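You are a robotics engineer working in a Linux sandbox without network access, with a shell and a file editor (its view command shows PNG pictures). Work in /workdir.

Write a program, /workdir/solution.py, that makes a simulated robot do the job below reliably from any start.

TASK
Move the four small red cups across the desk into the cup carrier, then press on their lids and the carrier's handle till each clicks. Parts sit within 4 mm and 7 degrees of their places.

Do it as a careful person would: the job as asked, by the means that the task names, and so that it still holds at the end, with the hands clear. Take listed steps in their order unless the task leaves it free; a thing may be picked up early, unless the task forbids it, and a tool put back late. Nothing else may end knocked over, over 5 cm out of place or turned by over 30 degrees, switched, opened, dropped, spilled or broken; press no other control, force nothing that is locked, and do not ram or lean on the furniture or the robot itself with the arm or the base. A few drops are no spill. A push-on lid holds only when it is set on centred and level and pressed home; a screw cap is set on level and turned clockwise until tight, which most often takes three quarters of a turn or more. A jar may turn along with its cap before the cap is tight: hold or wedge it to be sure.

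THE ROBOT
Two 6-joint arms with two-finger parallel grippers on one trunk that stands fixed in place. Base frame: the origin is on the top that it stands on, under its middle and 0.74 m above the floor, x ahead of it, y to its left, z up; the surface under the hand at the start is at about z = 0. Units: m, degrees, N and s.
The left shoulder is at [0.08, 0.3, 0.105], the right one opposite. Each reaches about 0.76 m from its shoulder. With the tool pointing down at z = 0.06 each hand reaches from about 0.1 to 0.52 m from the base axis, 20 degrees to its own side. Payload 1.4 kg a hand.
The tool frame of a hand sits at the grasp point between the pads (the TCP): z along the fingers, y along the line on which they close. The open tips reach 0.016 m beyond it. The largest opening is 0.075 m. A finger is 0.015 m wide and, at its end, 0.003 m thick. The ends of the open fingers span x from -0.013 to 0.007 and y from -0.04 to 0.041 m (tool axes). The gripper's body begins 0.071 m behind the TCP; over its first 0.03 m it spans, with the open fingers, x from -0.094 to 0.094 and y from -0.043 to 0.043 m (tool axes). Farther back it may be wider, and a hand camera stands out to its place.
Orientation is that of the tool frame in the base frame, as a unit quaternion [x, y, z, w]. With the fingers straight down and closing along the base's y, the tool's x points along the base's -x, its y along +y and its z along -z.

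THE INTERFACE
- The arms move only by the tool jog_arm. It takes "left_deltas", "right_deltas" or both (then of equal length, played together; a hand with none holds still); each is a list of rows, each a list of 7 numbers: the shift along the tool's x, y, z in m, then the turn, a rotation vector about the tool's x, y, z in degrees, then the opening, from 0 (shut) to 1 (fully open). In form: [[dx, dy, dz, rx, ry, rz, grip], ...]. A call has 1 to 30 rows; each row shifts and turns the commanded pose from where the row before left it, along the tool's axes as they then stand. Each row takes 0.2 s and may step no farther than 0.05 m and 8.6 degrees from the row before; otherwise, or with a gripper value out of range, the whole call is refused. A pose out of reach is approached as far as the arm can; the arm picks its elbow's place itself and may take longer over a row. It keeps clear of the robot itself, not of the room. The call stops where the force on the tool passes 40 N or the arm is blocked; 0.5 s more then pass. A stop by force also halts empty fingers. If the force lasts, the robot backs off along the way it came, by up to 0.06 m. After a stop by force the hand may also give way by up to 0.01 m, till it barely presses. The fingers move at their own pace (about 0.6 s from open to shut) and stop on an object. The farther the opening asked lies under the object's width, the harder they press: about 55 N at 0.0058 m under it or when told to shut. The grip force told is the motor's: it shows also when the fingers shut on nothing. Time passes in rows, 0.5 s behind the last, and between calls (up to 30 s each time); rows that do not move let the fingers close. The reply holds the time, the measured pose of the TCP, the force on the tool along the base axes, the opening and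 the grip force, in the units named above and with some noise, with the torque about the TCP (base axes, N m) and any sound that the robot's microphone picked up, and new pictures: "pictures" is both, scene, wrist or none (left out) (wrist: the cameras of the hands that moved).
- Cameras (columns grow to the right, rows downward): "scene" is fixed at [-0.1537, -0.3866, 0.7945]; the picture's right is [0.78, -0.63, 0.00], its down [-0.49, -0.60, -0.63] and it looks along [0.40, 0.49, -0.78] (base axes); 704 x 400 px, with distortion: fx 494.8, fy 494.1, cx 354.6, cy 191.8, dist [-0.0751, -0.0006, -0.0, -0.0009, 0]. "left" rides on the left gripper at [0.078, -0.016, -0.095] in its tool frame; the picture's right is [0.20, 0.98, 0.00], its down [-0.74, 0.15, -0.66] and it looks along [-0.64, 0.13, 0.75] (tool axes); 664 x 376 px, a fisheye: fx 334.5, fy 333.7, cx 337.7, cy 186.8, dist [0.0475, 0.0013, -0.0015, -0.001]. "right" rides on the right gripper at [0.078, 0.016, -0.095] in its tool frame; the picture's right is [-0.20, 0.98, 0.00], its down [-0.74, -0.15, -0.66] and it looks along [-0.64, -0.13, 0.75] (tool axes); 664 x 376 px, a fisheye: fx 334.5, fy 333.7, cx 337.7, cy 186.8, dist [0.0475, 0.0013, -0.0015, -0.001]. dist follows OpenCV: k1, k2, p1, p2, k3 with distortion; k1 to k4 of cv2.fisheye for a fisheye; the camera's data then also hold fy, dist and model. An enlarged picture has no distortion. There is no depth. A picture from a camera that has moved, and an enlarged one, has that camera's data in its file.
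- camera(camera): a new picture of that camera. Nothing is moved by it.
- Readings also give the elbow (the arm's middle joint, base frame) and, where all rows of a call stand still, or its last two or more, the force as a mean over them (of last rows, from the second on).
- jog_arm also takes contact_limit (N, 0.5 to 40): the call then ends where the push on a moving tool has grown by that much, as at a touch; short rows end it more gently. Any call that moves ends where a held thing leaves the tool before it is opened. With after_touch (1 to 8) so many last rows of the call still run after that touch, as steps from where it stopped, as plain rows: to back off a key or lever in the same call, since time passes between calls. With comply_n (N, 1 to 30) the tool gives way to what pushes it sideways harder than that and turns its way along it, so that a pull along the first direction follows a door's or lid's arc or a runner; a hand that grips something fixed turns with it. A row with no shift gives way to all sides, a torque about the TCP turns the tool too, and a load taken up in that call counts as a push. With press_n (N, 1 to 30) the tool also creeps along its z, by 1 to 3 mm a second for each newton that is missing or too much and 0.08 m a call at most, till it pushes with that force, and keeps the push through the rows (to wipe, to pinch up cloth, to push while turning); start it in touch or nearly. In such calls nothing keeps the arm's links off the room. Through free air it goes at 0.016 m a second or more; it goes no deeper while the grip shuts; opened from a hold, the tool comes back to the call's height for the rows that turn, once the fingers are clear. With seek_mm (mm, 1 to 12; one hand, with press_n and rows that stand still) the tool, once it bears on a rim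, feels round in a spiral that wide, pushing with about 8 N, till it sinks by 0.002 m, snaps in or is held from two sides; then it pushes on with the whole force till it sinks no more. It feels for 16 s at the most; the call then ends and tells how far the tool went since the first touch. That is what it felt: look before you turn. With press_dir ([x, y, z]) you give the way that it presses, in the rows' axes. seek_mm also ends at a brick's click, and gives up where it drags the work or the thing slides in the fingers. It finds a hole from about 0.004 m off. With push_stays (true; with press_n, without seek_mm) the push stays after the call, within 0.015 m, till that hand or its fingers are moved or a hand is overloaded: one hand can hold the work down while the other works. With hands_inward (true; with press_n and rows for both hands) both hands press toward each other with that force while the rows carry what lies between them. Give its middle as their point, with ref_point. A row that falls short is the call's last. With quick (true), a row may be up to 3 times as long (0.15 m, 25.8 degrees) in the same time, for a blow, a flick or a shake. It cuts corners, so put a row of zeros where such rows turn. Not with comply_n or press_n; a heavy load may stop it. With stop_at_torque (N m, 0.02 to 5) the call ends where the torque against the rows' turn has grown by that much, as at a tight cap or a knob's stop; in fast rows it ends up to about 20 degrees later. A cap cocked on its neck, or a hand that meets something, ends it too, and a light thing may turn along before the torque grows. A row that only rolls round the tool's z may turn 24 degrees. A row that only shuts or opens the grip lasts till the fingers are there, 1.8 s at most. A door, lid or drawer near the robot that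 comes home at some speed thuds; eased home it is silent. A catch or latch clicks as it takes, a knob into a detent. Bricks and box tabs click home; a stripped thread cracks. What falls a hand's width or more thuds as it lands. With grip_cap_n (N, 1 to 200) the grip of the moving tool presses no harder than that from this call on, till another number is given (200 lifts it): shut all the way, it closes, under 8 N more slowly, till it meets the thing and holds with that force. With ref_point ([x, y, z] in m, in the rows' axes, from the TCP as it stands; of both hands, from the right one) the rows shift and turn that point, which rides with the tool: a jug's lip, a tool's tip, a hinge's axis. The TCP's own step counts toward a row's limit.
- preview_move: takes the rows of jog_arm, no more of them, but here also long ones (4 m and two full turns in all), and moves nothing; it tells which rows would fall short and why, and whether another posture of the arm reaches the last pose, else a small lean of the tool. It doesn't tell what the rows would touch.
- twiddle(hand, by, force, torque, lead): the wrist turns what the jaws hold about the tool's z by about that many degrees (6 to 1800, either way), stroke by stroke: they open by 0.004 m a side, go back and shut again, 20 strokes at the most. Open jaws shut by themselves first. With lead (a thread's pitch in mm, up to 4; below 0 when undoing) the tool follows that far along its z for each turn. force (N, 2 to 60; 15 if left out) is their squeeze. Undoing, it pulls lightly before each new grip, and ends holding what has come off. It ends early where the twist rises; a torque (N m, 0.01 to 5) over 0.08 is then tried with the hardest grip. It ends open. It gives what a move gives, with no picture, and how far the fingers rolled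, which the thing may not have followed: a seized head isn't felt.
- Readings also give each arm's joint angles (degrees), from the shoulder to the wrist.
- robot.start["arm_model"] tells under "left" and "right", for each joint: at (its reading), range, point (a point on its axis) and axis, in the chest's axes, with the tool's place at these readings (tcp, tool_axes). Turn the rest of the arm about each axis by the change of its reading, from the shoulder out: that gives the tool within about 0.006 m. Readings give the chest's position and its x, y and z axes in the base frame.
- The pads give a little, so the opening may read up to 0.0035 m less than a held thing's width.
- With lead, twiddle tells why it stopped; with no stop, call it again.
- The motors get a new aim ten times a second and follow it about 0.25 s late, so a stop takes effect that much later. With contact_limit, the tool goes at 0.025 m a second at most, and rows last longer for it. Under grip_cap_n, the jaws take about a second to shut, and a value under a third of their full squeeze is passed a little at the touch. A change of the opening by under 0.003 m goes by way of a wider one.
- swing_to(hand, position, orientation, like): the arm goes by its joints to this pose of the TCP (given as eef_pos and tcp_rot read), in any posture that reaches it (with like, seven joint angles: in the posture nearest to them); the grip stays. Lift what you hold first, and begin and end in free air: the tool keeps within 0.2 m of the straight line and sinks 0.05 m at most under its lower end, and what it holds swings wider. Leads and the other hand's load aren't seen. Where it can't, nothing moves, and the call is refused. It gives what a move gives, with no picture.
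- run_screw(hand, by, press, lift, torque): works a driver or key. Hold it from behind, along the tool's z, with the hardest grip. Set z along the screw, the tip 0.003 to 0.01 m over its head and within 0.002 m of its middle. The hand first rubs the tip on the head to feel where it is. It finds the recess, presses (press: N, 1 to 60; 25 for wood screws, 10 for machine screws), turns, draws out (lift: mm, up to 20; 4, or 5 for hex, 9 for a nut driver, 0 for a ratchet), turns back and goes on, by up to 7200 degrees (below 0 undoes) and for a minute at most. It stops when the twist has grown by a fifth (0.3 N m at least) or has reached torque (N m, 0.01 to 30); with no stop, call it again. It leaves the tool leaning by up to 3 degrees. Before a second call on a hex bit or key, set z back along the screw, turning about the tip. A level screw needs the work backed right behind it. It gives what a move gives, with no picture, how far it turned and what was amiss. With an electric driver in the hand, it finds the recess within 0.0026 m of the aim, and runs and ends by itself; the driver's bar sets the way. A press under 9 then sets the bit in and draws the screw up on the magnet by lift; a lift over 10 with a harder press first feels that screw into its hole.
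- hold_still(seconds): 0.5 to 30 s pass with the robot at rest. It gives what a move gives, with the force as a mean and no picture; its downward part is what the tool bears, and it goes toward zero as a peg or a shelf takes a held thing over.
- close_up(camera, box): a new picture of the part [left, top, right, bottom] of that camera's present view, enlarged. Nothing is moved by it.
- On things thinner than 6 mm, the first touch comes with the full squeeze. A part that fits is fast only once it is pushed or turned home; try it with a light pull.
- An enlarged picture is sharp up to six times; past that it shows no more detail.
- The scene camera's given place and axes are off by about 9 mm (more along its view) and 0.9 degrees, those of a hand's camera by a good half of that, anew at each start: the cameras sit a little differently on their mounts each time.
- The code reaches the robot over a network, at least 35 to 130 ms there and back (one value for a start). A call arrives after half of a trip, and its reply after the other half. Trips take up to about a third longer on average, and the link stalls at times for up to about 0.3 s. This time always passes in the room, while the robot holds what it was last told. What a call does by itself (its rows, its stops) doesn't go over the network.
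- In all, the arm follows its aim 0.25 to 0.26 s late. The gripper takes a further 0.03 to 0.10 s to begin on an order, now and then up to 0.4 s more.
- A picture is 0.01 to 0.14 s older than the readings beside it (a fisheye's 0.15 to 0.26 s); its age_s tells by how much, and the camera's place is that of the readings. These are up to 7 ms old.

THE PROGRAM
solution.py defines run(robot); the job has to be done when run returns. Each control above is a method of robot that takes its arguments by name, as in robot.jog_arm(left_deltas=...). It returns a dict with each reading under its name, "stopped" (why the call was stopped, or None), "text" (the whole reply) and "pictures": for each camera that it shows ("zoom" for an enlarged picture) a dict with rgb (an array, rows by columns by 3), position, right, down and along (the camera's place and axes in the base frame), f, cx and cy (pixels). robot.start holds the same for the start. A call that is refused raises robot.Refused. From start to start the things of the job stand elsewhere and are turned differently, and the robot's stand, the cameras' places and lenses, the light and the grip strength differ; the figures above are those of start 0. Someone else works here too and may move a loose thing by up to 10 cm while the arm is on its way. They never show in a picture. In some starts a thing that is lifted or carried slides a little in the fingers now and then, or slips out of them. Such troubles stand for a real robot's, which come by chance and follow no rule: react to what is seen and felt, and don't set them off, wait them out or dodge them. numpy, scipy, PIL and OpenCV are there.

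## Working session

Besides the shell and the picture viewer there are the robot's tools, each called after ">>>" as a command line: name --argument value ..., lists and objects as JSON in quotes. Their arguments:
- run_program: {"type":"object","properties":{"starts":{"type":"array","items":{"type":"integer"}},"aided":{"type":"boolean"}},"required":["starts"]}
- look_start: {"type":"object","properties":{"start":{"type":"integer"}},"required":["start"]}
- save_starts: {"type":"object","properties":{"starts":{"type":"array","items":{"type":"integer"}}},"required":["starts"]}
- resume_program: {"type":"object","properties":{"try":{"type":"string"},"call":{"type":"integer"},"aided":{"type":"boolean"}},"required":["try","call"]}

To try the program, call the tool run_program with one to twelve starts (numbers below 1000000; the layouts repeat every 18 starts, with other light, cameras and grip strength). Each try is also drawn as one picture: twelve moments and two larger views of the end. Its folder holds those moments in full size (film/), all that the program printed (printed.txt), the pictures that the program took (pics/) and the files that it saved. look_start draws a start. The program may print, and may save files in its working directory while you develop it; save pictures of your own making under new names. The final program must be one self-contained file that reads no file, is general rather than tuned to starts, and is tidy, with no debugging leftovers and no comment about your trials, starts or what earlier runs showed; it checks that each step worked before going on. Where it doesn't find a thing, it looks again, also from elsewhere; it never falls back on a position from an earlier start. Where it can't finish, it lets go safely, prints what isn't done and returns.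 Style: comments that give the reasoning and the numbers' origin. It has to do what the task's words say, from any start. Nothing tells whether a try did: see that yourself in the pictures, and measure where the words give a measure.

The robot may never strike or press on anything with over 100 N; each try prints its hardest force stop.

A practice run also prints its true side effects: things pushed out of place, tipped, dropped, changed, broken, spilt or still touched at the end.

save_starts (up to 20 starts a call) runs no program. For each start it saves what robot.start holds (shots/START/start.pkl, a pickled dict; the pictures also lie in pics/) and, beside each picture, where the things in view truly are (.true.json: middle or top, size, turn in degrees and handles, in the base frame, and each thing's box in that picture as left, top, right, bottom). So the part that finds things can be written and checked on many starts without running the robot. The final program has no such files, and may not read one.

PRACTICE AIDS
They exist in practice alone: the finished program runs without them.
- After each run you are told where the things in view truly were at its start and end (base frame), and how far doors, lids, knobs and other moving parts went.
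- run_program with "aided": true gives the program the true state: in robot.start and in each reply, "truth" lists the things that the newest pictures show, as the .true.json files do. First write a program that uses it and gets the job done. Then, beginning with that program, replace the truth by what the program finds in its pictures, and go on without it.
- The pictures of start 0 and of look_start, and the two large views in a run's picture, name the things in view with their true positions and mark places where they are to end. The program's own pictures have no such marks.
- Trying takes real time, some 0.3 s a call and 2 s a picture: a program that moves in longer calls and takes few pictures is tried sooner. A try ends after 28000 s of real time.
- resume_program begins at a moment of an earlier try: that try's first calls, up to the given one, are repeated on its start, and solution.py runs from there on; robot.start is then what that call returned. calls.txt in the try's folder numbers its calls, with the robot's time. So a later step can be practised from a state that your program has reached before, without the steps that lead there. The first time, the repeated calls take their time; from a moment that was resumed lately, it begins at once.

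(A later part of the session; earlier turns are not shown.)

>>> run_program --starts '[1012,1013,1014,1015,1016,1017,1018,1019,1020,1021,1022,1023]'

```text
start 1012: the program ran to its end; ended at 503 s after 293 calls; force stops 0; side effects: none; picture: runs/035_start1012/film.png
truly, at the start (base frame, m): small red cup middle [0.455, 0.33, 0.048], turned -90.0 degrees; small red cup middle [0.438, 0.242, 0.048], turned -120.0 degrees; small red cup middle [0.241, 0.306, 0.048], turned 25.0 degrees; small red cup middle [0.336, 0.366, 0.048], turned -33.0 degrees; small black lid middle [0.39, -0.05, 0.018], turned -90.0 degrees; small black lid middle [0.439, -0.145, 0.018], turned 43.0 degrees; small black lid middle [0.275, -0.053, 0.018], turned -90.0 degrees; small black lid middle [0.296, -0.143, 0.018], turned 88.0 degrees; carrier handle middle [0.465, 0.095, 0.071], turned -90.0 degrees; driver module middle [0.36, -0.284, 0.024], turned -90.0 degrees; encoder knob middle [0.43, -0.33, 0.028], turned -90.0 degrees; display module middle [0.43, -0.255, 0.022], turned -90.0 degrees; driver module middle [0.36, -0.337, 0.024], turned -90.0 degrees; driver module middle [0.36, -0.231, 0.024], turned -90.0 degrees; plug-in relay middle [0.29, -0.325, 0.033], turned -90.0 degrees; plug-in relay middle [0.29, -0.25, 0.033], turned -90.0 degrees
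truly, at the end (base frame, m): small red cup middle [0.282, 0.137, 0.051], turned -129.0 degrees; small red cup middle [0.282, 0.052, 0.051], turned -158.0 degrees; small red cup middle [0.368, 0.052, 0.051], turned -30.0 degrees; small red cup middle [0.368, 0.138, 0.051], turned -73.0 degrees; small black lid middle [0.368, 0.052, 0.092], turned -96.0 degrees; small black lid middle [0.282, 0.052, 0.092], turned 47.0 degrees; small black lid middle [0.368, 0.138, 0.092], turned -56.0 degrees; small black lid middle [0.282, 0.137, 0.092], turned 114.0 degrees; carrier handle middle [0.325, 0.095, 0.088], turned -90.0 degrees; plug-in relay middle [0.29, -0.325, 0.033], turned -90.0 degrees; driver module middle [0.36, -0.337, 0.024], turned -90.0 degrees; plug-in relay middle [0.29, -0.25, 0.033], turned -90.0 degrees; controller main board middle [0.35, -0.505, 0.027], turned -90.0 degrees; driver module middle [0.36, -0.284, 0.024], turned -90.0 degrees; controller kit board middle [0.36, -0.505, 0.01], turned -90.0 degrees; encoder knob middle [0.43, -0.33, 0.028], turned -90.0 degrees
Done: the four cups are in the carrier, and their lids and the handle have clicked home.

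start 1013: the program ran to its end; ended at 1019 s after 413 calls; force stops 0; side effects: none; picture: runs/035_start1013/film.png
truly, at the start (base frame, m): small red cup middle [0.363, 0.319, 0.048], turned -55.0 degrees; small red cup middle [0.388, 0.192, 0.048], turned -120.0 degrees; small red cup middle [0.172, 0.223, 0.048], turned -24.0 degrees; small red cup middle [0.267, 0.316, 0.048], turned 177.0 degrees; small black lid middle [0.321, -0.127, 0.018], turned -89.0 degrees; small black lid middle [0.422, -0.202, 0.018], turned -104.0 degrees; small black lid middle [0.225, -0.103, 0.018], turned -90.0 degrees; small black lid middle [0.197, -0.192, 0.018], turned -74.0 degrees; carrier handle middle [0.415, 0.045, 0.071], turned -90.0 degrees; display module middle [0.38, -0.305, 0.022], turned -90.0 degrees; encoder knob middle [0.38, -0.38, 0.028], turned -90.0 degrees; driver module middle [0.31, -0.281, 0.024], turned -90.0 degrees; driver module middle [0.31, -0.334, 0.024], turned -90.0 degrees; driver module middle [0.31, -0.387, 0.024], turned -90.0 degrees; plug-in relay middle [0.24, -0.3, 0.033], turned -90.0 degrees; plug-in relay middle [0.24, -0.375, 0.033], turned -90.0 degrees
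truly, at the end (base frame, m): small red cup middle [0.232, 0.002, 0.051], turned -103.0 degrees; small red cup middle [0.319, 0.088, 0.051], turned -144.0 degrees; small red cup middle [0.232, 0.088, 0.051], turned -73.0 degrees; small red cup middle [0.318, 0.002, 0.051], turned 135.0 degrees; small black lid middle [0.232, 0.088, 0.092], turned -97.0 degrees; small black lid middle [0.232, 0.002, 0.092], turned -119.0 degrees; small black lid middle [0.319, 0.088, 0.092], turned -61.0 degrees; small black lid middle [0.318, 0.002, 0.092], turned -31.0 degrees; carrier handle middle [0.275, 0.045, 0.088], turned -90.0 degrees; plug-in relay middle [0.24, -0.375, 0.033], turned -90.0 degrees; driver module middle [0.31, -0.387, 0.024], turned -90.0 degrees; plug-in relay middle [0.24, -0.3, 0.033], turned -90.0 degrees; driver module middle [0.31, -0.334, 0.024], turned -90.0 degrees; encoder knob middle [0.38, -0.38, 0.028], turned -90.0 degrees; driver module middle [0.31, -0.281, 0.024], turned -90.0 degrees; display module middle [0.38, -0.305, 0.022], turned -90.0 degrees
Trying again: a cup is not where it was.
Trying again: a cup is not where it was.
Trying again: a cup is not where it was.
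Done: the four cups are in the carrier, and their lids and the handle have clicked home.

start 1014: the program ran to its end; ended at 521 s after 309 calls; force stops 0; side effects: none; picture: runs/035_start1014/film.png
truly, at the start (base frame, m): small red cup middle [0.479, 0.36, 0.048], turned -72.0 degrees; small red cup middle [0.375, 0.362, 0.048], turned 180.0 degrees; small red cup middle [0.296, 0.391, 0.048], turned 23.0 degrees; small red cup middle [0.251, 0.299, 0.048], turned 49.0 degrees; small black lid middle [0.39, -0.05, 0.018], turned -90.0 degrees; small black lid middle [0.385, -0.144, 0.018], turned -90.0 degrees; small black lid middle [0.153, -0.138, 0.008], turned 106.0 degrees; small black lid middle [0.293, -0.152, 0.018], turned 85.0 degrees; carrier handle middle [0.465, 0.095, 0.071], turned -90.0 degrees; driver module middle [0.36, -0.284, 0.024], turned -90.0 degrees; encoder knob middle [0.43, -0.33, 0.028], turned -90.0 degrees; display module middle [0.43, -0.255, 0.022], turned -90.0 degrees; driver module middle [0.36, -0.337, 0.024], turned -90.0 degrees; driver module middle [0.36, -0.231, 0.024], turned -90.0 degrees; plug-in relay middle [0.29, -0.325, 0.033], turned -90.0 degrees; plug-in relay middle [0.29, -0.25, 0.033], turned -90.0 degrees
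truly, at the end (base frame, m): small red cup middle [0.283, 0.138, 0.051], turned -115.0 degrees; small red cup middle [0.283, 0.052, 0.051], turned 118.0 degrees; small red cup middle [0.368, 0.137, 0.051], turned -25.0 degrees; small red cup middle [0.369, 0.052, 0.051], turned 14.0 degrees; small black lid middle [0.369, 0.052, 0.092], turned -96.0 degrees; small black lid middle [0.283, 0.052, 0.092], turned -87.0 degrees; small black lid middle [0.368, 0.137, 0.092], turned 141.0 degrees; small black lid middle [0.283, 0.138, 0.092], turned 114.0 degrees; carrier handle middle [0.325, 0.095, 0.088], turned -90.0 degrees; plug-in relay middle [0.29, -0.325, 0.033], turned -90.0 degrees; driver module middle [0.36, -0.337, 0.024], turned -90.0 degrees; plug-in relay middle [0.29, -0.25, 0.033], turned -90.0 degrees; driver module middle [0.36, -0.284, 0.024], turned -90.0 degrees; controller main board middle [0.35, -0.505, 0.027], turned -90.0 degrees; controller kit board middle [0.36, -0.505, 0.01], turned -90.0 degrees; encoder knob middle [0.43, -0.33, 0.028], turned -90.0 degrees
Trying again: the cup did not go home.
Done: the four cups are in the carrier, and their lids and the handle have clicked home.

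start 1015: the program ran to its end; ended at 499 s after 276 calls; force stops 0; side effects: none; picture: runs/035_start1015/film.png
truly, at the start (base frame, m): small red cup middle [0.363, 0.336, 0.048], turned -158.0 degrees; small red cup middle [0.488, 0.198, 0.048], turned -92.0 degrees; small red cup middle [0.262, 0.333, 0.048], turned 15.0 degrees; small red cup middle [0.473, 0.299, 0.048], turned -71.0 degrees; small black lid middle [0.445, -0.149, 0.018], turned -121.0 degrees; small black lid middle [0.141, -0.085, 0.008], turned -72.0 degrees; small black lid middle [0.275, -0.053, 0.018], turned -90.0 degrees; small black lid middle [0.268, -0.146, 0.018], turned -90.0 degrees; carrier handle middle [0.465, 0.095, 0.071], turned -90.0 degrees; encoder knob middle [0.43, -0.33, 0.028], turned -90.0 degrees; driver module middle [0.36, -0.284, 0.024], turned -90.0 degrees; display module middle [0.43, -0.255, 0.022], turned -90.0 degrees; driver module middle [0.36, -0.337, 0.024], turned -90.0 degrees; driver module middle [0.36, -0.231, 0.024], turned -90.0 degrees; plug-in relay middle [0.29, -0.325, 0.033], turned -90.0 degrees; plug-in relay middle [0.29, -0.25, 0.033], turned -90.0 degrees
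truly, at the end (base frame, m): small red cup middle [0.369, 0.138, 0.051], turned 169.0 degrees; small red cup middle [0.282, 0.137, 0.051], turned -159.0 degrees; small red cup middle [0.368, 0.052, 0.051], turned -35.0 degrees; small red cup middle [0.282, 0.052, 0.051], turned -122.0 degrees; small black lid middle [0.282, 0.052, 0.092], turned -129.0 degrees; small black lid middle [0.369, 0.138, 0.092], turned -22.0 degrees; small black lid middle [0.282, 0.137, 0.092], turned -66.0 degrees; small black lid middle [0.368, 0.052, 0.092], turned -65.0 degrees; carrier handle middle [0.325, 0.095, 0.088], turned -90.0 degrees; plug-in relay middle [0.29, -0.325, 0.033], turned -90.0 degrees; driver module middle [0.36, -0.337, 0.024], turned -90.0 degrees; plug-in relay middle [0.29, -0.25, 0.033], turned -90.0 degrees; driver module middle [0.36, -0.284, 0.024], turned -90.0 degrees; controller main board middle [0.35, -0.505, 0.027], turned -90.0 degrees; controller kit board middle [0.36, -0.505, 0.01], turned -90.0 degrees; encoder knob middle [0.43, -0.33, 0.028], turned -90.0 degrees
Done: the four cups are in the carrier, and their lids and the handle have clicked home.

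start 1016: the program ran to its end; ended at 537 s after 292 calls; force stops 0; side effects: none; picture: runs/035_start1016/film.png
truly, at the start (base frame, m): small red cup middle [0.423, 0.297, 0.048], turned 116.0 degrees; small red cup middle [0.369, 0.211, 0.048], turned 76.0 degrees; small red cup middle [0.248, 0.323, 0.048], turned -149.0 degrees; small red cup middle [0.161, 0.207, 0.048], turned -68.0 degrees; small black lid middle [0.34, -0.1, 0.018], turned -90.0 degrees; small black lid middle [0.261, -0.21, 0.018], turned -176.0 degrees; small black lid middle [0.172, -0.156, 0.018], turned -109.0 degrees; small black lid middle [0.439, -0.038, 0.018], turned -91.0 degrees; carrier handle middle [0.415, 0.045, 0.071], turned -90.0 degrees; display module middle [0.38, -0.305, 0.022], turned -90.0 degrees; encoder knob middle [0.38, -0.38, 0.028], turned -90.0 degrees; driver module middle [0.31, -0.281, 0.024], turned -90.0 degrees; driver module middle [0.31, -0.334, 0.024], turned -90.0 degrees; driver module middle [0.31, -0.387, 0.024], turned -90.0 degrees; plug-in relay middle [0.24, -0.3, 0.033], turned -90.0 degrees; plug-in relay middle [0.24, -0.375, 0.033], turned -90.0 degrees
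truly, at the end (base frame, m): small red cup middle [0.233, 0.088, 0.051], turned 62.0 degrees; small red cup middle [0.318, 0.088, 0.051], turned 51.0 degrees; small red cup middle [0.318, 0.002, 0.051], turned -177.0 degrees; small red cup middle [0.233, 0.002, 0.051], turned -116.0 degrees; small black lid middle [0.233, 0.002, 0.092], turned -125.0 degrees; small black lid middle [0.233, 0.088, 0.092], turned -156.0 degrees; small black lid middle [0.318, 0.088, 0.092], turned -71.0 degrees; small black lid middle [0.318, 0.002, 0.092], turned -83.0 degrees; carrier handle middle [0.275, 0.045, 0.088], turned -90.0 degrees; plug-in relay middle [0.24, -0.375, 0.033], turned -90.0 degrees; driver module middle [0.31, -0.387, 0.024], turned -90.0 degrees; plug-in relay middle [0.24, -0.3, 0.033], turned -90.0 degrees; driver module middle [0.31, -0.334, 0.024], turned -90.0 degrees; encoder knob middle [0.38, -0.38, 0.028], turned -90.0 degrees; driver module middle [0.31, -0.281, 0.024], turned -90.0 degrees; display module middle [0.38, -0.305, 0.022], turned -90.0 degrees
Trying again: a cup is not where it was.
Done: the four cups are in the carrier, and their lids and the handle have clicked home.

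start 1017: the program ran to its end; ended at 495 s after 284 calls; force stops 0; side effects: none; picture: runs/035_start1017/film.png
truly, at the start (base frame, m): small red cup middle [0.497, 0.367, 0.048], turned -100.0 degrees; small red cup middle [0.438, 0.242, 0.048], turned -120.0 degrees; small red cup middle [0.328, 0.374, 0.048], turned -54.0 degrees; small red cup middle [0.241, 0.269, 0.048], turned 89.0 degrees; small black lid middle [0.39, -0.05, 0.018], turned -90.0 degrees; small black lid middle [0.435, -0.139, 0.018], turned -17.0 degrees; small black lid middle [0.275, -0.053, 0.018], turned -90.0 degrees; small black lid middle [0.121, -0.119, 0.008], turned -150.0 degrees; carrier handle middle [0.465, 0.095, 0.071], turned -90.0 degrees; driver module middle [0.36, -0.284, 0.024], turned -90.0 degrees; encoder knob middle [0.43, -0.33, 0.028], turned -90.0 degrees; display module middle [0.43, -0.255, 0.022], turned -90.0 degrees; driver module middle [0.36, -0.337, 0.024], turned -90.0 degrees; driver module middle [0.36, -0.231, 0.024], turned -90.0 degrees; plug-in relay middle [0.29, -0.325, 0.033], turned -90.0 degrees; plug-in relay middle [0.29, -0.25, 0.033], turned -90.0 degrees
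truly, at the end (base frame, m): small red cup middle [0.283, 0.138, 0.051], turned -144.0 degrees; small red cup middle [0.282, 0.052, 0.051], turned -160.0 degrees; small red cup middle [0.368, 0.138, 0.051], turned -96.0 degrees; small red cup middle [0.369, 0.052, 0.051], turned 44.0 degrees; small black lid middle [0.283, 0.138, 0.092], turned -90.0 degrees; small black lid middle [0.282, 0.052, 0.092], turned -12.0 degrees; small black lid middle [0.368, 0.138, 0.092], turned -59.0 degrees; small black lid middle [0.369, 0.052, 0.092], turned -158.0 degrees; carrier handle middle [0.325, 0.095, 0.088], turned -91.0 degrees; plug-in relay middle [0.29, -0.325, 0.033], turned -90.0 degrees; driver module middle [0.36, -0.337, 0.024], turned -90.0 degrees; plug-in relay middle [0.29, -0.25, 0.033], turned -90.0 degrees; driver module middle [0.36, -0.284, 0.024], turned -90.0 degrees; controller main board middle [0.35, -0.505, 0.027], turned -90.0 degrees; controller kit board middle [0.36, -0.505, 0.01], turned -90.0 degrees; encoder knob middle [0.43, -0.33, 0.028], turned -90.0 degrees
Done: the four cups are in the carrier, and their lids and the handle have clicked home.

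start 1018: the program ran to its end; ended at 565 s after 326 calls; force stops 0; side effects: none; picture: runs/035_start1018/film.png
truly, at the start (base frame, m): small red cup middle [0.363, 0.294, 0.048], turned -102.0 degrees; small red cup middle [0.388, 0.192, 0.048], turned -120.0 degrees; small red cup middle [0.278, 0.241, 0.048], turned 58.0 degrees; small red cup middle [0.188, 0.304, 0.048], turned -12.0 degrees; small black lid middle [0.34, -0.1, 0.018], turned -90.0 degrees; small black lid middle [0.418, -0.202, 0.018], turned 97.0 degrees; small black lid middle [0.225, -0.103, 0.018], turned -90.0 degrees; small black lid middle [0.218, -0.196, 0.018], turned -90.0 degrees; carrier handle middle [0.415, 0.045, 0.071], turned -90.0 degrees; display module middle [0.38, -0.305, 0.022], turned -90.0 degrees; encoder knob middle [0.38, -0.38, 0.028], turned -90.0 degrees; driver module middle [0.31, -0.281, 0.024], turned -90.0 degrees; driver module middle [0.31, -0.334, 0.024], turned -90.0 degrees; driver module middle [0.31, -0.387, 0.024], turned -90.0 degrees; plug-in relay middle [0.24, -0.3, 0.033], turned -90.0 degrees; plug-in relay middle [0.24, -0.375, 0.033], turned -90.0 degrees
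truly, at the end (base frame, m): small red cup middle [0.319, 0.088, 0.051], turned -142.0 degrees; small red cup middle [0.232, 0.087, 0.051], turned -152.0 degrees; small red cup middle [0.319, 0.002, 0.051], turned 25.0 degrees; small red cup middle [0.233, 0.002, 0.051], turned -106.0 degrees; small black lid middle [0.232, 0.087, 0.092], turned -115.0 degrees; small black lid middle [0.233, 0.002, 0.092], turned 83.0 degrees; small black lid middle [0.319, 0.088, 0.092], turned -62.0 degrees; small black lid middle [0.319, 0.002, 0.092], turned -66.0 degrees; carrier handle middle [0.275, 0.045, 0.088], turned -90.0 degrees; plug-in relay middle [0.24, -0.375, 0.033], turned -90.0 degrees; driver module middle [0.31, -0.387, 0.024], turned -90.0 degrees; plug-in relay middle [0.24, -0.3, 0.033], turned -90.0 degrees; driver module middle [0.31, -0.334, 0.024], turned -90.0 degrees; encoder knob middle [0.38, -0.38, 0.028], turned -90.0 degrees; driver module middle [0.31, -0.281, 0.024], turned -90.0 degrees; display module middle [0.38, -0.305, 0.022], turned -90.0 degrees
Trying again: a cup is not where it was.
Done: the four cups are in the carrier, and their lids and the handle have clicked home.

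start 1019: the program ran to its end; ended at 530 s after 293 calls; force stops 0; side effects: none; picture: runs/035_start1019/film.png
truly, at the start (base frame, m): small red cup middle [0.491, 0.328, 0.048], turned -64.0 degrees; small red cup middle [0.438, 0.192, 0.048], turned -120.0 degrees; small red cup middle [0.339, 0.238, 0.048], turned 99.0 degrees; small red cup middle [0.241, 0.271, 0.048], turned 177.0 degrees; small black lid middle [0.492, -0.196, 0.018], turned 5.0 degrees; small black lid middle [0.379, -0.184, 0.018], turned -5.0 degrees; small black lid middle [0.275, -0.103, 0.018], turned -90.0 degrees; small black lid middle [0.187, -0.192, 0.013], turned -130.0 degrees; carrier handle middle [0.465, 0.045, 0.071], turned -90.0 degrees; display module middle [0.43, -0.305, 0.022], turned -90.0 degrees; driver module middle [0.36, -0.281, 0.024], turned -90.0 degrees; driver module middle [0.36, -0.334, 0.024], turned -90.0 degrees; encoder knob middle [0.43, -0.38, 0.028], turned -90.0 degrees; plug-in relay middle [0.29, -0.3, 0.033], turned -90.0 degrees; driver module middle [0.36, -0.387, 0.024], turned -90.0 degrees; plug-in relay middle [0.29, -0.375, 0.033], turned -90.0 degrees
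truly, at the end (base frame, m): small red cup middle [0.282, 0.088, 0.051], turned -111.0 degrees; small red cup middle [0.283, 0.002, 0.051], turned -169.0 degrees; small red cup middle [0.368, 0.088, 0.051], turned 79.0 degrees; small red cup middle [0.368, 0.002, 0.051], turned 126.0 degrees; small black lid middle [0.368, 0.002, 0.092], turned 95.0 degrees; small black lid middle [0.283, 0.002, 0.092], turned 29.0 degrees; small black lid middle [0.368, 0.088, 0.092], turned -62.0 degrees; small black lid middle [0.282, 0.088, 0.092], turned -63.0 degrees; carrier handle middle [0.325, 0.045, 0.088], turned -90.0 degrees; plug-in relay middle [0.29, -0.375, 0.033], turned -90.0 degrees; plug-in relay middle [0.29, -0.3, 0.033], turned -90.0 degrees; driver module middle [0.36, -0.387, 0.024], turned -90.0 degrees; driver module middle [0.36, -0.334, 0.024], turned -90.0 degrees; driver module middle [0.36, -0.281, 0.024], turned -90.0 degrees; encoder knob middle [0.43, -0.38, 0.028], turned -90.0 degrees; display module middle [0.43, -0.305, 0.022], turned -90.0 degrees
Trying again: a cup is not where it was.
Done: the four cups are in the carrier, and their lids and the handle have clicked home.

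start 1020: the program ran to its end; ended at 546 s after 311 calls; force stops 0; side effects: none; picture: runs/035_start1020/film.png
truly, at the start (base frame, m): small red cup middle [0.484, 0.334, 0.048], turned -88.0 degrees; small red cup middle [0.45, 0.247, 0.048], turned 123.0 degrees; small red cup middle [0.283, 0.334, 0.048], turned 5.0 degrees; small red cup middle [0.354, 0.245, 0.048], turned -8.0 degrees; small black lid middle [0.39, -0.1, 0.018], turned -90.0 degrees; small black lid middle [0.45, -0.186, 0.018], turned 18.0 degrees; small black lid middle [0.3, -0.171, 0.018], turned -81.0 degrees; small black lid middle [0.191, -0.127, 0.014], turned -74.0 degrees; carrier handle middle [0.465, 0.045, 0.071], turned -90.0 degrees; display module middle [0.43, -0.305, 0.022], turned -90.0 degrees; driver module middle [0.36, -0.281, 0.024], turned -90.0 degrees; driver module middle [0.36, -0.334, 0.024], turned -90.0 degrees; encoder knob middle [0.43, -0.38, 0.028], turned -90.0 degrees; plug-in relay middle [0.29, -0.3, 0.033], turned -90.0 degrees; driver module middle [0.36, -0.387, 0.024], turned -90.0 degrees; plug-in relay middle [0.29, -0.375, 0.033], turned -90.0 degrees
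truly, at the end (base frame, m): small red cup middle [0.283, 0.089, 0.051], turned -137.0 degrees; small red cup middle [0.282, 0.002, 0.051], turned 75.0 degrees; small red cup middle [0.369, 0.003, 0.051], turned -47.0 degrees; small red cup middle [0.369, 0.088, 0.051], turned -34.0 degrees; small black lid middle [0.369, 0.002, 0.092], turned -106.0 degrees; small black lid middle [0.282, 0.002, 0.092], turned 73.0 degrees; small black lid middle [0.283, 0.089, 0.092], turned -47.0 degrees; small black lid middle [0.369, 0.088, 0.092], turned -92.0 degrees; carrier handle middle [0.326, 0.045, 0.088], turned -90.0 degrees; plug-in relay middle [0.29, -0.375, 0.033], turned -90.0 degrees; plug-in relay middle [0.29, -0.3, 0.033], turned -90.0 degrees; driver module middle [0.36, -0.387, 0.024], turned -90.0 degrees; driver module middle [0.36, -0.334, 0.024], turned -90.0 degrees; driver module middle [0.36, -0.281, 0.024], turned -90.0 degrees; encoder knob middle [0.43, -0.38, 0.028], turned -90.0 degrees; display module middle [0.43, -0.305, 0.022], turned -90.0 degrees
Trying again: the lid did not go home.
Done: the four cups are in the carrier, and their lids and the handle have clicked home.

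start 1021: the program ran to its end; ended at 423 s after 272 calls; force stops 0; side effects: none; picture: runs/035_start1021/film.png
truly, at the start (base frame, m): small red cup middle [0.38, 0.321, 0.048], turned 8.0 degrees; small red cup middle [0.388, 0.192, 0.048], turned -120.0 degrees; small red cup middle [0.287, 0.224, 0.048], turned 90.0 degrees; small red cup middle [0.195, 0.21, 0.048], turned 85.0 degrees; small black lid middle [0.34, -0.1, 0.018], turned -90.0 degrees; small black lid middle [0.312, -0.198, 0.018], turned -113.0 degrees; small black lid middle [0.225, -0.103, 0.018], turned -90.0 degrees; small black lid middle [0.218, -0.196, 0.018], turned -90.0 degrees; carrier handle middle [0.415, 0.045, 0.071], turned -90.0 degrees; display module middle [0.38, -0.305, 0.022], turned -90.0 degrees; encoder knob middle [0.38, -0.38, 0.028], turned -90.0 degrees; driver module middle [0.31, -0.281, 0.024], turned -90.0 degrees; driver module middle [0.31, -0.334, 0.024], turned -90.0 degrees; driver module middle [0.31, -0.387, 0.024], turned -90.0 degrees; plug-in relay middle [0.24, -0.3, 0.033], turned -90.0 degrees; plug-in relay middle [0.24, -0.375, 0.033], turned -90.0 degrees
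truly, at the end (base frame, m): small red cup middle [0.319, 0.088, 0.051], turned -40.0 degrees; small red cup middle [0.233, 0.087, 0.051], turned -152.0 degrees; small red cup middle [0.319, 0.001, 0.051], turned 58.0 degrees; small red cup middle [0.233, 0.001, 0.051], turned 33.0 degrees; small black lid middle [0.319, 0.001, 0.092], turned -114.0 degrees; small black lid middle [0.233, 0.001, 0.092], turned -111.0 degrees; small black lid middle [0.319, 0.088, 0.092], turned -62.0 degrees; small black lid middle [0.233, 0.087, 0.092], turned -69.0 degrees; carrier handle middle [0.276, 0.045, 0.088], turned -90.0 degrees; plug-in relay middle [0.24, -0.375, 0.033], turned -90.0 degrees; driver module middle [0.31, -0.387, 0.024], turned -90.0 degrees; plug-in relay middle [0.24, -0.3, 0.033], turned -90.0 degrees; driver module middle [0.31, -0.334, 0.024], turned -90.0 degrees; encoder knob middle [0.38, -0.38, 0.028], turned -90.0 degrees; driver module middle [0.31, -0.281, 0.024], turned -90.0 degrees; display module middle [0.38, -0.305, 0.022], turned -90.0 degrees
Done: the four cups are in the carrier, and their lids and the handle have clicked home.

start 1022: the program ran to its end; ended at 504 s after 300 calls; force stops 0; side effects: none; picture: runs/035_start1022/film.png
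truly, at the start (base frame, m): small red cup middle [0.446, 0.32, 0.048], turned -31.0 degrees; small red cup middle [0.22, 0.311, 0.048], turned -136.0 degrees; small red cup middle [0.338, 0.332, 0.048], turned -28.0 degrees; small red cup middle [0.334, 0.246, 0.048], turned -95.0 degrees; small black lid middle [0.469, -0.072, 0.018], turned -91.0 degrees; small black lid middle [0.382, -0.076, 0.018], turned -90.0 degrees; small black lid middle [0.161, -0.136, 0.008], turned 100.0 degrees; small black lid middle [0.268, -0.146, 0.018], turned -90.0 degrees; carrier handle middle [0.465, 0.095, 0.071], turned -90.0 degrees; driver module middle [0.36, -0.284, 0.024], turned -90.0 degrees; encoder knob middle [0.43, -0.33, 0.028], turned -90.0 degrees; display module middle [0.43, -0.255, 0.022], turned -90.0 degrees; driver module middle [0.36, -0.337, 0.024], turned -90.0 degrees; driver module middle [0.36, -0.231, 0.024], turned -90.0 degrees; plug-in relay middle [0.29, -0.325, 0.033], turned -90.0 degrees; plug-in relay middle [0.29, -0.25, 0.033], turned -90.0 degrees
truly, at the end (base frame, m): small red cup middle [0.283, 0.138, 0.051], turned -69.0 degrees; small red cup middle [0.368, 0.052, 0.051], turned 148.0 degrees; small red cup middle [0.369, 0.138, 0.051], turned -93.0 degrees; small red cup middle [0.282, 0.052, 0.051], turned -132.0 degrees; small black lid middle [0.282, 0.052, 0.092], turned -47.0 degrees; small black lid middle [0.368, 0.052, 0.092], turned -92.0 degrees; small black lid middle [0.369, 0.138, 0.092], turned 148.0 degrees; small black lid middle [0.283, 0.138, 0.092], turned -62.0 degrees; carrier handle middle [0.325, 0.095, 0.088], turned -90.0 degrees; plug-in relay middle [0.29, -0.325, 0.033], turned -90.0 degrees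; driver module middle [0.36, -0.337, 0.024], turned -90.0 degrees; plug-in relay middle [0.29, -0.25, 0.033], turned -90.0 degrees; driver module middle [0.36, -0.284, 0.024], turned -90.0 degrees; controller main board middle [0.35, -0.505, 0.027], turned -90.0 degrees; controller kit board middle [0.36, -0.505, 0.01], turned -90.0 degrees; encoder knob middle [0.43, -0.33, 0.028], turned -90.0 degrees
Done: the four cups are in the carrier, and their lids and the handle have clicked home.

start 1023: the program ran to its end; ended at 443 s after 281 calls; force stops 0; side effects: none; picture: runs/035_start1023/film.png
truly, at the start (base frame, m): small red cup middle [0.414, 0.401, 0.048], turned -124.0 degrees; small red cup middle [0.438, 0.292, 0.048], turned -120.0 degrees; small red cup middle [0.29, 0.397, 0.048], turned 179.0 degrees; small red cup middle [0.274, 0.305, 0.048], turned 172.0 degrees; small black lid middle [0.39, 0.0, 0.018], turned -90.0 degrees; small black lid middle [0.413, -0.104, 0.018], turned 94.0 degrees; small black lid middle [0.192, -0.023, 0.014], turned 99.0 degrees; small black lid middle [0.302, -0.087, 0.018], turned -109.0 degrees; carrier handle middle [0.465, 0.145, 0.071], turned -90.0 degrees; encoder knob middle [0.43, -0.28, 0.028], turned -90.0 degrees; driver module middle [0.36, -0.287, 0.024], turned -90.0 degrees; driver module middle [0.36, -0.234, 0.024], turned -90.0 degrees; display module middle [0.43, -0.205, 0.022], turned -90.0 degrees; plug-in relay middle [0.29, -0.275, 0.033], turned -90.0 degrees; driver module middle [0.36, -0.181, 0.024], turned -90.0 degrees; plug-in relay middle [0.29, -0.2, 0.033], turned -90.0 degrees
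truly, at the end (base frame, m): small red cup middle [0.282, 0.101, 0.051], turned -177.0 degrees; small red cup middle [0.282, 0.188, 0.051], turned -143.0 degrees; small red cup middle [0.368, 0.188, 0.051], turned 135.0 degrees; small red cup middle [0.369, 0.102, 0.051], turned 137.0 degrees; small black lid middle [0.282, 0.188, 0.092], turned -89.0 degrees; small black lid middle [0.282, 0.101, 0.092], turned 102.0 degrees; small black lid middle [0.369, 0.102, 0.092], turned 77.0 degrees; small black lid middle [0.368, 0.188, 0.092], turned -70.0 degrees; carrier handle middle [0.325, 0.145, 0.088], turned -90.0 degrees; plug-in relay middle [0.29, -0.275, 0.033], turned -90.0 degrees; controller main board middle [0.35, -0.455, 0.027], turned -90.0 degrees; controller kit board middle [0.36, -0.455, 0.01], turned -90.0 degrees; driver module middle [0.36, -0.287, 0.024], turned -90.0 degrees; plug-in relay middle [0.29, -0.2, 0.033], turned -90.0 degrees; driver module middle [0.36, -0.234, 0.024], turned -90.0 degrees; encoder knob middle [0.43, -0.28, 0.028], turned -90.0 degrees
Done: the four cups are in the carrier, and their lids and the handle have clicked home.
```

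View /workdir/runs/035_start1013/film.png

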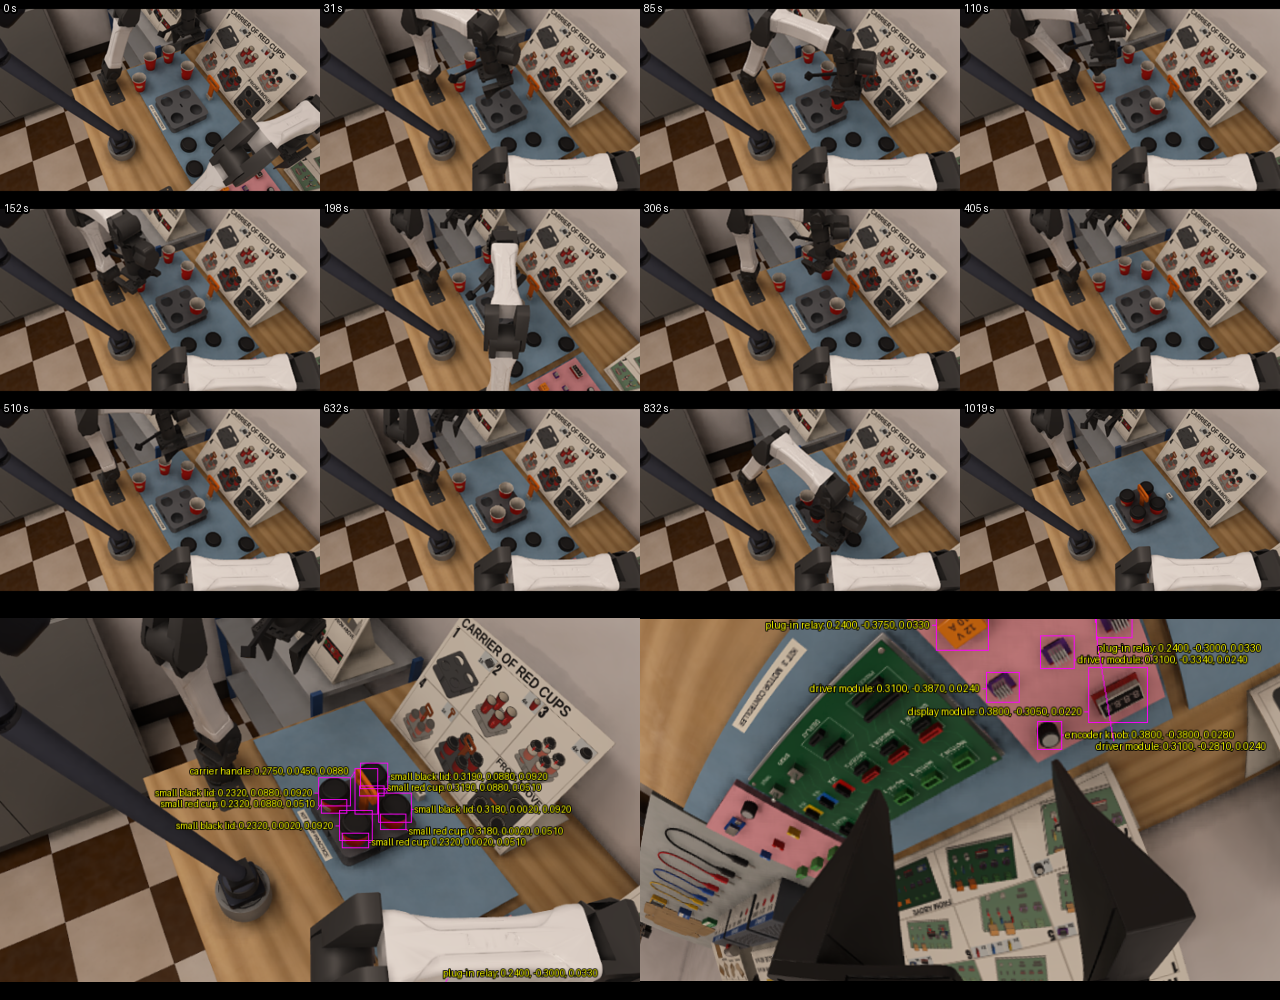

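```bash
cd /workdir/runs/035_start1013; ls; ls pics | wc -l; cat printed.txt; head -c 9000 calls.txt | cut -c1-170
```

```text
calls.txt
film
film.png
pics
printed.txt
solution.py
348
Trying again: a cup is not where it was.
Trying again: a cup is not where it was.
Trying again: a cup is not where it was.
Done: the four cups are in the carrier, and their lids and the handle have clicked home.
1 1.6 s jog_arm
2 3.2 s jog_arm
3 5.6 s jog_arm
4 8.1 s jog_arm
5 8.8 s jog_arm
6 8.9 s camera
7 11.5 s jog_arm
8 12.2 s jog_arm
9 12.3 s camera
10 14.9 s jog_arm
11 15.7 s jog_arm
12 15.7 s camera
13 15.9 s camera
14 22.9 s camera
15 26.1 s jog_arm
16 26.1 s camera
17 30.8 s jog_arm
18 30.8 s camera
19 50.8 s close_up
20 64.8 s jog_arm
21 64.8 s camera
22 69.2 s preview_move
23 71.0 s jog_arm
24 71.1 s camera
25 72.8 s jog_arm
26 72.8 s camera
27 74.7 s jog_arm
28 74.8 s camera
29 77.5 s jog_arm
30 78.6 s jog_arm
31 80.2 s jog_arm
32 80.3 s camera
33 85.0 s jog_arm
34 85.0 s camera
35 86.6 s jog_arm
36 86.6 s camera
37 88.2 s jog_arm
38 88.2 s camera
39 90.2 s jog_arm
40 90.3 s camera
41 92.3 s jog_arm
42 92.4 s camera
43 94.0 s jog_arm
44 95.8 s jog_arm
45 97.1 s jog_arm
46 97.2 s camera
47 104.0 s jog_arm
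48 104.1 s camera
49 110.3 s jog_arm
50 111.7 s jog_arm
51 111.7 s camera
52 119.4 s jog_arm
53 119.5 s camera
54 126.4 s jog_arm
55 126.5 s camera
56 130.0 s close_up
57 138.1 s jog_arm
58 138.2 s camera
59 142.1 s close_up
60 151.9 s jog_arm
61 152.0 s camera
62 155.8 s close_up
63 167.6 s jog_arm
64 167.7 s camera
65 169.8 s close_up
66 176.7 s jog_arm
67 178.5 s jog_arm
68 179.2 s jog_arm
69 179.3 s camera
70 181.9 s jog_arm
71 182.7 s jog_arm
72 182.7 s camera
73 185.3 s jog_arm
74 186.1 s jog_arm
75 186.2 s camera
76 186.3 s camera
77 195.0 s camera
78 197.7 s jog_arm
79 197.7 s camera
80 202.5 s jog_arm
81 202.5 s camera
82 224.6 s jog_arm
83 224.6 s camera
84 228.4 s close_up
85 231.4 s jog_arm
86 231.5 s camera
87 234.2 s close_up
88 246.7 s jog_arm
89 246.7 s camera
90 250.4 s close_up
91 265.7 s jog_arm
92 267.5 s jog_arm
93 272.7 s jog_arm
94 272.7 s camera
95 278.1 s close_up
96 289.8 s jog_arm
97 289.9 s camera
98 294.1 s close_up
99 306.2 s jog_arm
100 309.2 s jog_arm
101 309.2 s camera
102 313.3 s close_up
103 329.5 s jog_arm
104 330.5 s jog_arm
105 330.5 s camera
106 334.3 s preview_move
107 335.9 s jog_arm
108 335.9 s camera
109 337.4 s jog_arm
110 339.1 s jog_arm
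111 339.2 s camera
112 346.8 s jog_arm
113 346.8 s camera
114 354.2 s jog_arm
115 354.2 s camera
116 357.6 s close_up
117 367.0 s jog_arm
118 367.1 s camera
119 370.9 s close_up
120 380.2 s jog_arm
121 380.3 s camera
122 384.0 s close_up
123 395.9 s jog_arm
124 396.0 s camera
125 398.4 s close_up
126 404.5 s jog_arm
127 409.6 s jog_arm
128 409.6 s camera
129 413.4 s close_up
130 416.4 s jog_arm
131 416.4 s camera
132 418.7 s close_up
133 431.1 s jog_arm
134 431.1 s camera
135 435.2 s close_up
136 449.6 s jog_arm
137 451.2 s jog_arm
138 456.1 s jog_arm
139 456.1 s camera
140 460.5 s close_up
141 470.7 s jog_arm
142 470.7 s camera
143 473.4 s close_up
144 484.2 s jog_arm
145 487.2 s jog_arm
146 487.3 s camera
147 491.0 s close_up
148 505.5 s jog_arm
149 505.6 s camera
150 508.7 s preview_move
151 510.3 s jog_arm
152 510.3 s camera
153 512.1 s jog_arm
154 513.4 s jog_arm
155 513.5 s camera
156 515.4 s jog_arm
157 516.7 s jog_arm
158 516.8 s camera
159 519.5 s jog_arm
160 520.6 s jog_arm
161 522.2 s jog_arm
162 522.2 s camera
163 526.7 s jog_arm
164 526.8 s camera
165 528.4 s jog_arm
166 529.7 s jog_arm
167 529.8 s camera
168 531.8 s jog_arm
169 531.8 s camera
170 533.9 s jog_arm
171 533.9 s camera
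172 535.5 s jog_arm
173 537.2 s jog_arm
174 538.6 s jog_arm
175 538.6 s camera
176 544.2 s jog_arm
177 544.3 s camera
178 547.3 s preview_move
179 549.1 s jog_arm
180 549.2 s camera
181 550.9 s jog_arm
182 550.9 s camera
183 552.8 s jog_arm
184 552.8 s camera
185 555.5 s jog_arm
186 556.7 s jog_arm
187 558.3 s jog_arm
188 558.4 s camera
189 561.5 s jog_arm
190 561.5 s camera
191 563.1 s jog_arm
192 563.2 s camera
193 565.5 s jog_arm
194 565.5 s camera
195 567.7 s jog_arm
196 567.7 s camera
197 569.4 s jog_arm
198 571.1 s jog_arm
199 572.5 s jog_arm
200 572.6 s camera
201 576.5 s jog_arm
202 576.6 s camera
203 581.5 s jog_arm
204 582.9 s jog_arm
205 583.0 s camera
206 590.3 s jog_arm
207 590.3 s camera
208 597.0 s jog_arm
209 597.0 s camera
210 599.8 s close_up
211 607.2 s jog_arm
212 607.2 s camera
213 610.5 s close_up
214 619.0 s jog_arm
215 619.0 s camera
216 621.9 s close_up
217 632.5 s jog_arm
218 632.5 s camera
219 634.6 s close_up
220 641.3 s jog_arm
221 646.1 s jog_arm
222 646.2 s camera
223 649.3 s close_up
224 652.3 s jog_arm
225 652.4 s camera
226 655.0 s close_up
227 666.6 s jog_arm
228 666.7 s camera
229 671.0 s close_up
230 685.8 s jog_arm
231 687.3 s jog_arm
232 692.1 s jog_arm
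233 692.2 s camera
234 697.1 s close_up
235 708.1 s jog_arm
236 708.2 s camera
237 711.2 s close_up
238 722.4 s jog_arm
239 725.3 s jog_arm
240 725.4 s camera
241 728.6 s close_up
242 739.5 s jog_arm
243 739.5 s camera
244 743.4 s preview_move
245 746.5 s jog_arm
246 746.5 s camera
247 748.0 s jog_arm
248 748.0 s camera
249 749.9 s jog_arm
250 750.0 s camera
251 753.2 s jog_arm
252 754.3 s jog_arm
253 755.9 s jog_arm
254 756.0 s camera
255 760.2 s jog_arm
256 760.2 s camera
257 762.1 s jog_arm
258 763.5 s jog_arm
259 763.5 s camera
260 765.7 s jog_arm
261 765.8 s camera
262 767.7 s jog_arm
263 767.7 s camera
264 769.4 s jog_arm
265 771.1 s jog_arm
266 772.5 s jog_arm
267 772.5 s camera
268 780.6 s jog_arm
269 784.9 s jog_arm
270 785.0 s camera
271 787.0 s preview_move
272 791.5 s jog_arm
273 791.5 s camera
274 793.0 s jog_arm
275 793.1 s camera
276 794.5 s jog_arm
277 794.6 s camera
278 796.1 s jog_arm
279 798.5 s jog_arm
280 799.6 s jog_arm
281 801.2 s jog_arm
282 801.2 s camera
283 805.9 s jog_arm
284 806.0 s camera
285 807.8 s jog_arm
286 807.9 s camera
287 809.2 s jog_arm
288 810.6 s jog_arm
289 810.6 s camera
290 812.4 s jog_arm
291 813.6 s jog_arm
292 814.5 s jog_arm
293 815.9 s jog_arm
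294 817.5 s jog_arm
295 817.5 s camera
296 825.4 s jog_arm
297 832.1 s jog_arm
298 832.8 s jog_arm
299 832.9 s camera
300 835.2 s preview_move
301 837.0 s jog_arm
302 837.1 s camera
303 838.6 s jog_arm
304 840.0 s jog_arm
305 840.0 s camera
306 841.5 s jog_arm
307 842.9 s jog_arm
308 842.9 s camera
309 844.5 s jog_arm
310 846.8 s jog_arm
311 848.0 s jog_arm
312 849.5 s jog_arm
313 849.6 s camera
314 854.3 s jog_arm
315 854.4 s camera
316 856.2 s jog_arm
317 856.3 s camera
318 858.3 s jog_arm
319 859.5 s jog_arm
320 860.4 s jog_arm
321 861.8 s jog_arm
322 863.4 s jog_arm
323 863.4 s camera
324 868.1 s jog_arm
325 868.2 s camera
326 870.5 s preview_move
327 872.8 s jog_arm
328 872.9 s camera
329 874.4 s jog_arm
330 874.4 s camera
331 875.9 s jog_arm
332 876.0 s camera
333 877.5 s jog_arm
334 879.8 s jog_arm
335 881.0 s jog_arm
336 882.6 s jog_arm
337 882.6 s camera
338 887.3 s jog_arm
339 887.4 s camera
340 889.3 s jog_arm
341 889.4 s camera
342 891.3 s jog_arm
343 892.5 s jog_arm
344 893.5 s jog_arm
345 894.6 s jog_arm
346 896.2 s jog_arm
347 896.2 s camera
348 903.0 s jog_arm
349 907.7 s jog_arm
350 907.7 s camera
351 912.3 s preview_move
352 915.9 s jog_arm
353 916.0 s camera
354 917.5 s jog_arm
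355 917.6 s camera
356 919.1 s jog_arm
357 919.1 s camera
358 920.6 s jog_arm
359 926.6 s jog_arm
360 927.8 s jog_arm
361 929.3 s jog_arm
362 929.4 s camera
363 933.8 s jog_arm
364 933.9 s camera
365 935.9 s jog_arm
366 935.9 s camera
367 937.9 s jog_arm
368 939.1 s jog_arm
369 940.1 s jog_arm
370 941.4 s jog_arm
371 943.2 s jog_arm
372 943.3 s camera
373 949.5 s jog_arm
374 954.3 s jog_arm
375 954.3 s camera
376 957.4 s preview_move
377 961.7 s jog_arm
378 961.8 s camera
379 963.5 s jog_arm
380 963.5 s camera
381 966.2 s jog_arm
382 967.6 s jog_arm
383 967.7 s camera
384 973.4 s jog_arm
385 974.5 s jog_arm
386 976.1 s jog_arm
387 976.1 s camera
388 979.7 s jog_arm
389 979.8 s camera
390 982.4 s jog_arm
391 983.7 s jog_arm
392 985.1 s jog_arm
393 986.5 s jog_arm
394 987.8 s jog_arm
395 987.9 s camera
396 989.7 s jog_arm
397 989.8 s camera
398 991.5 s jog_arm
399 991.6 s camera
400 993.7 s jog_arm
401 995.2 s jog_arm
402 996.4 s jog_arm
403 997.4 s jog_arm
404 998.7 s jog_arm
405 1001.1 s jog_arm
406 1002.7 s jog_arm
407 1002.7 s camera
408 1006.9 s jog_arm
409 1006.9 s camera
410 1010.9 s jog_arm
411 1011.0 s camera
412 1018.1 s jog_arm
413 1019.0 s jog_arm
```

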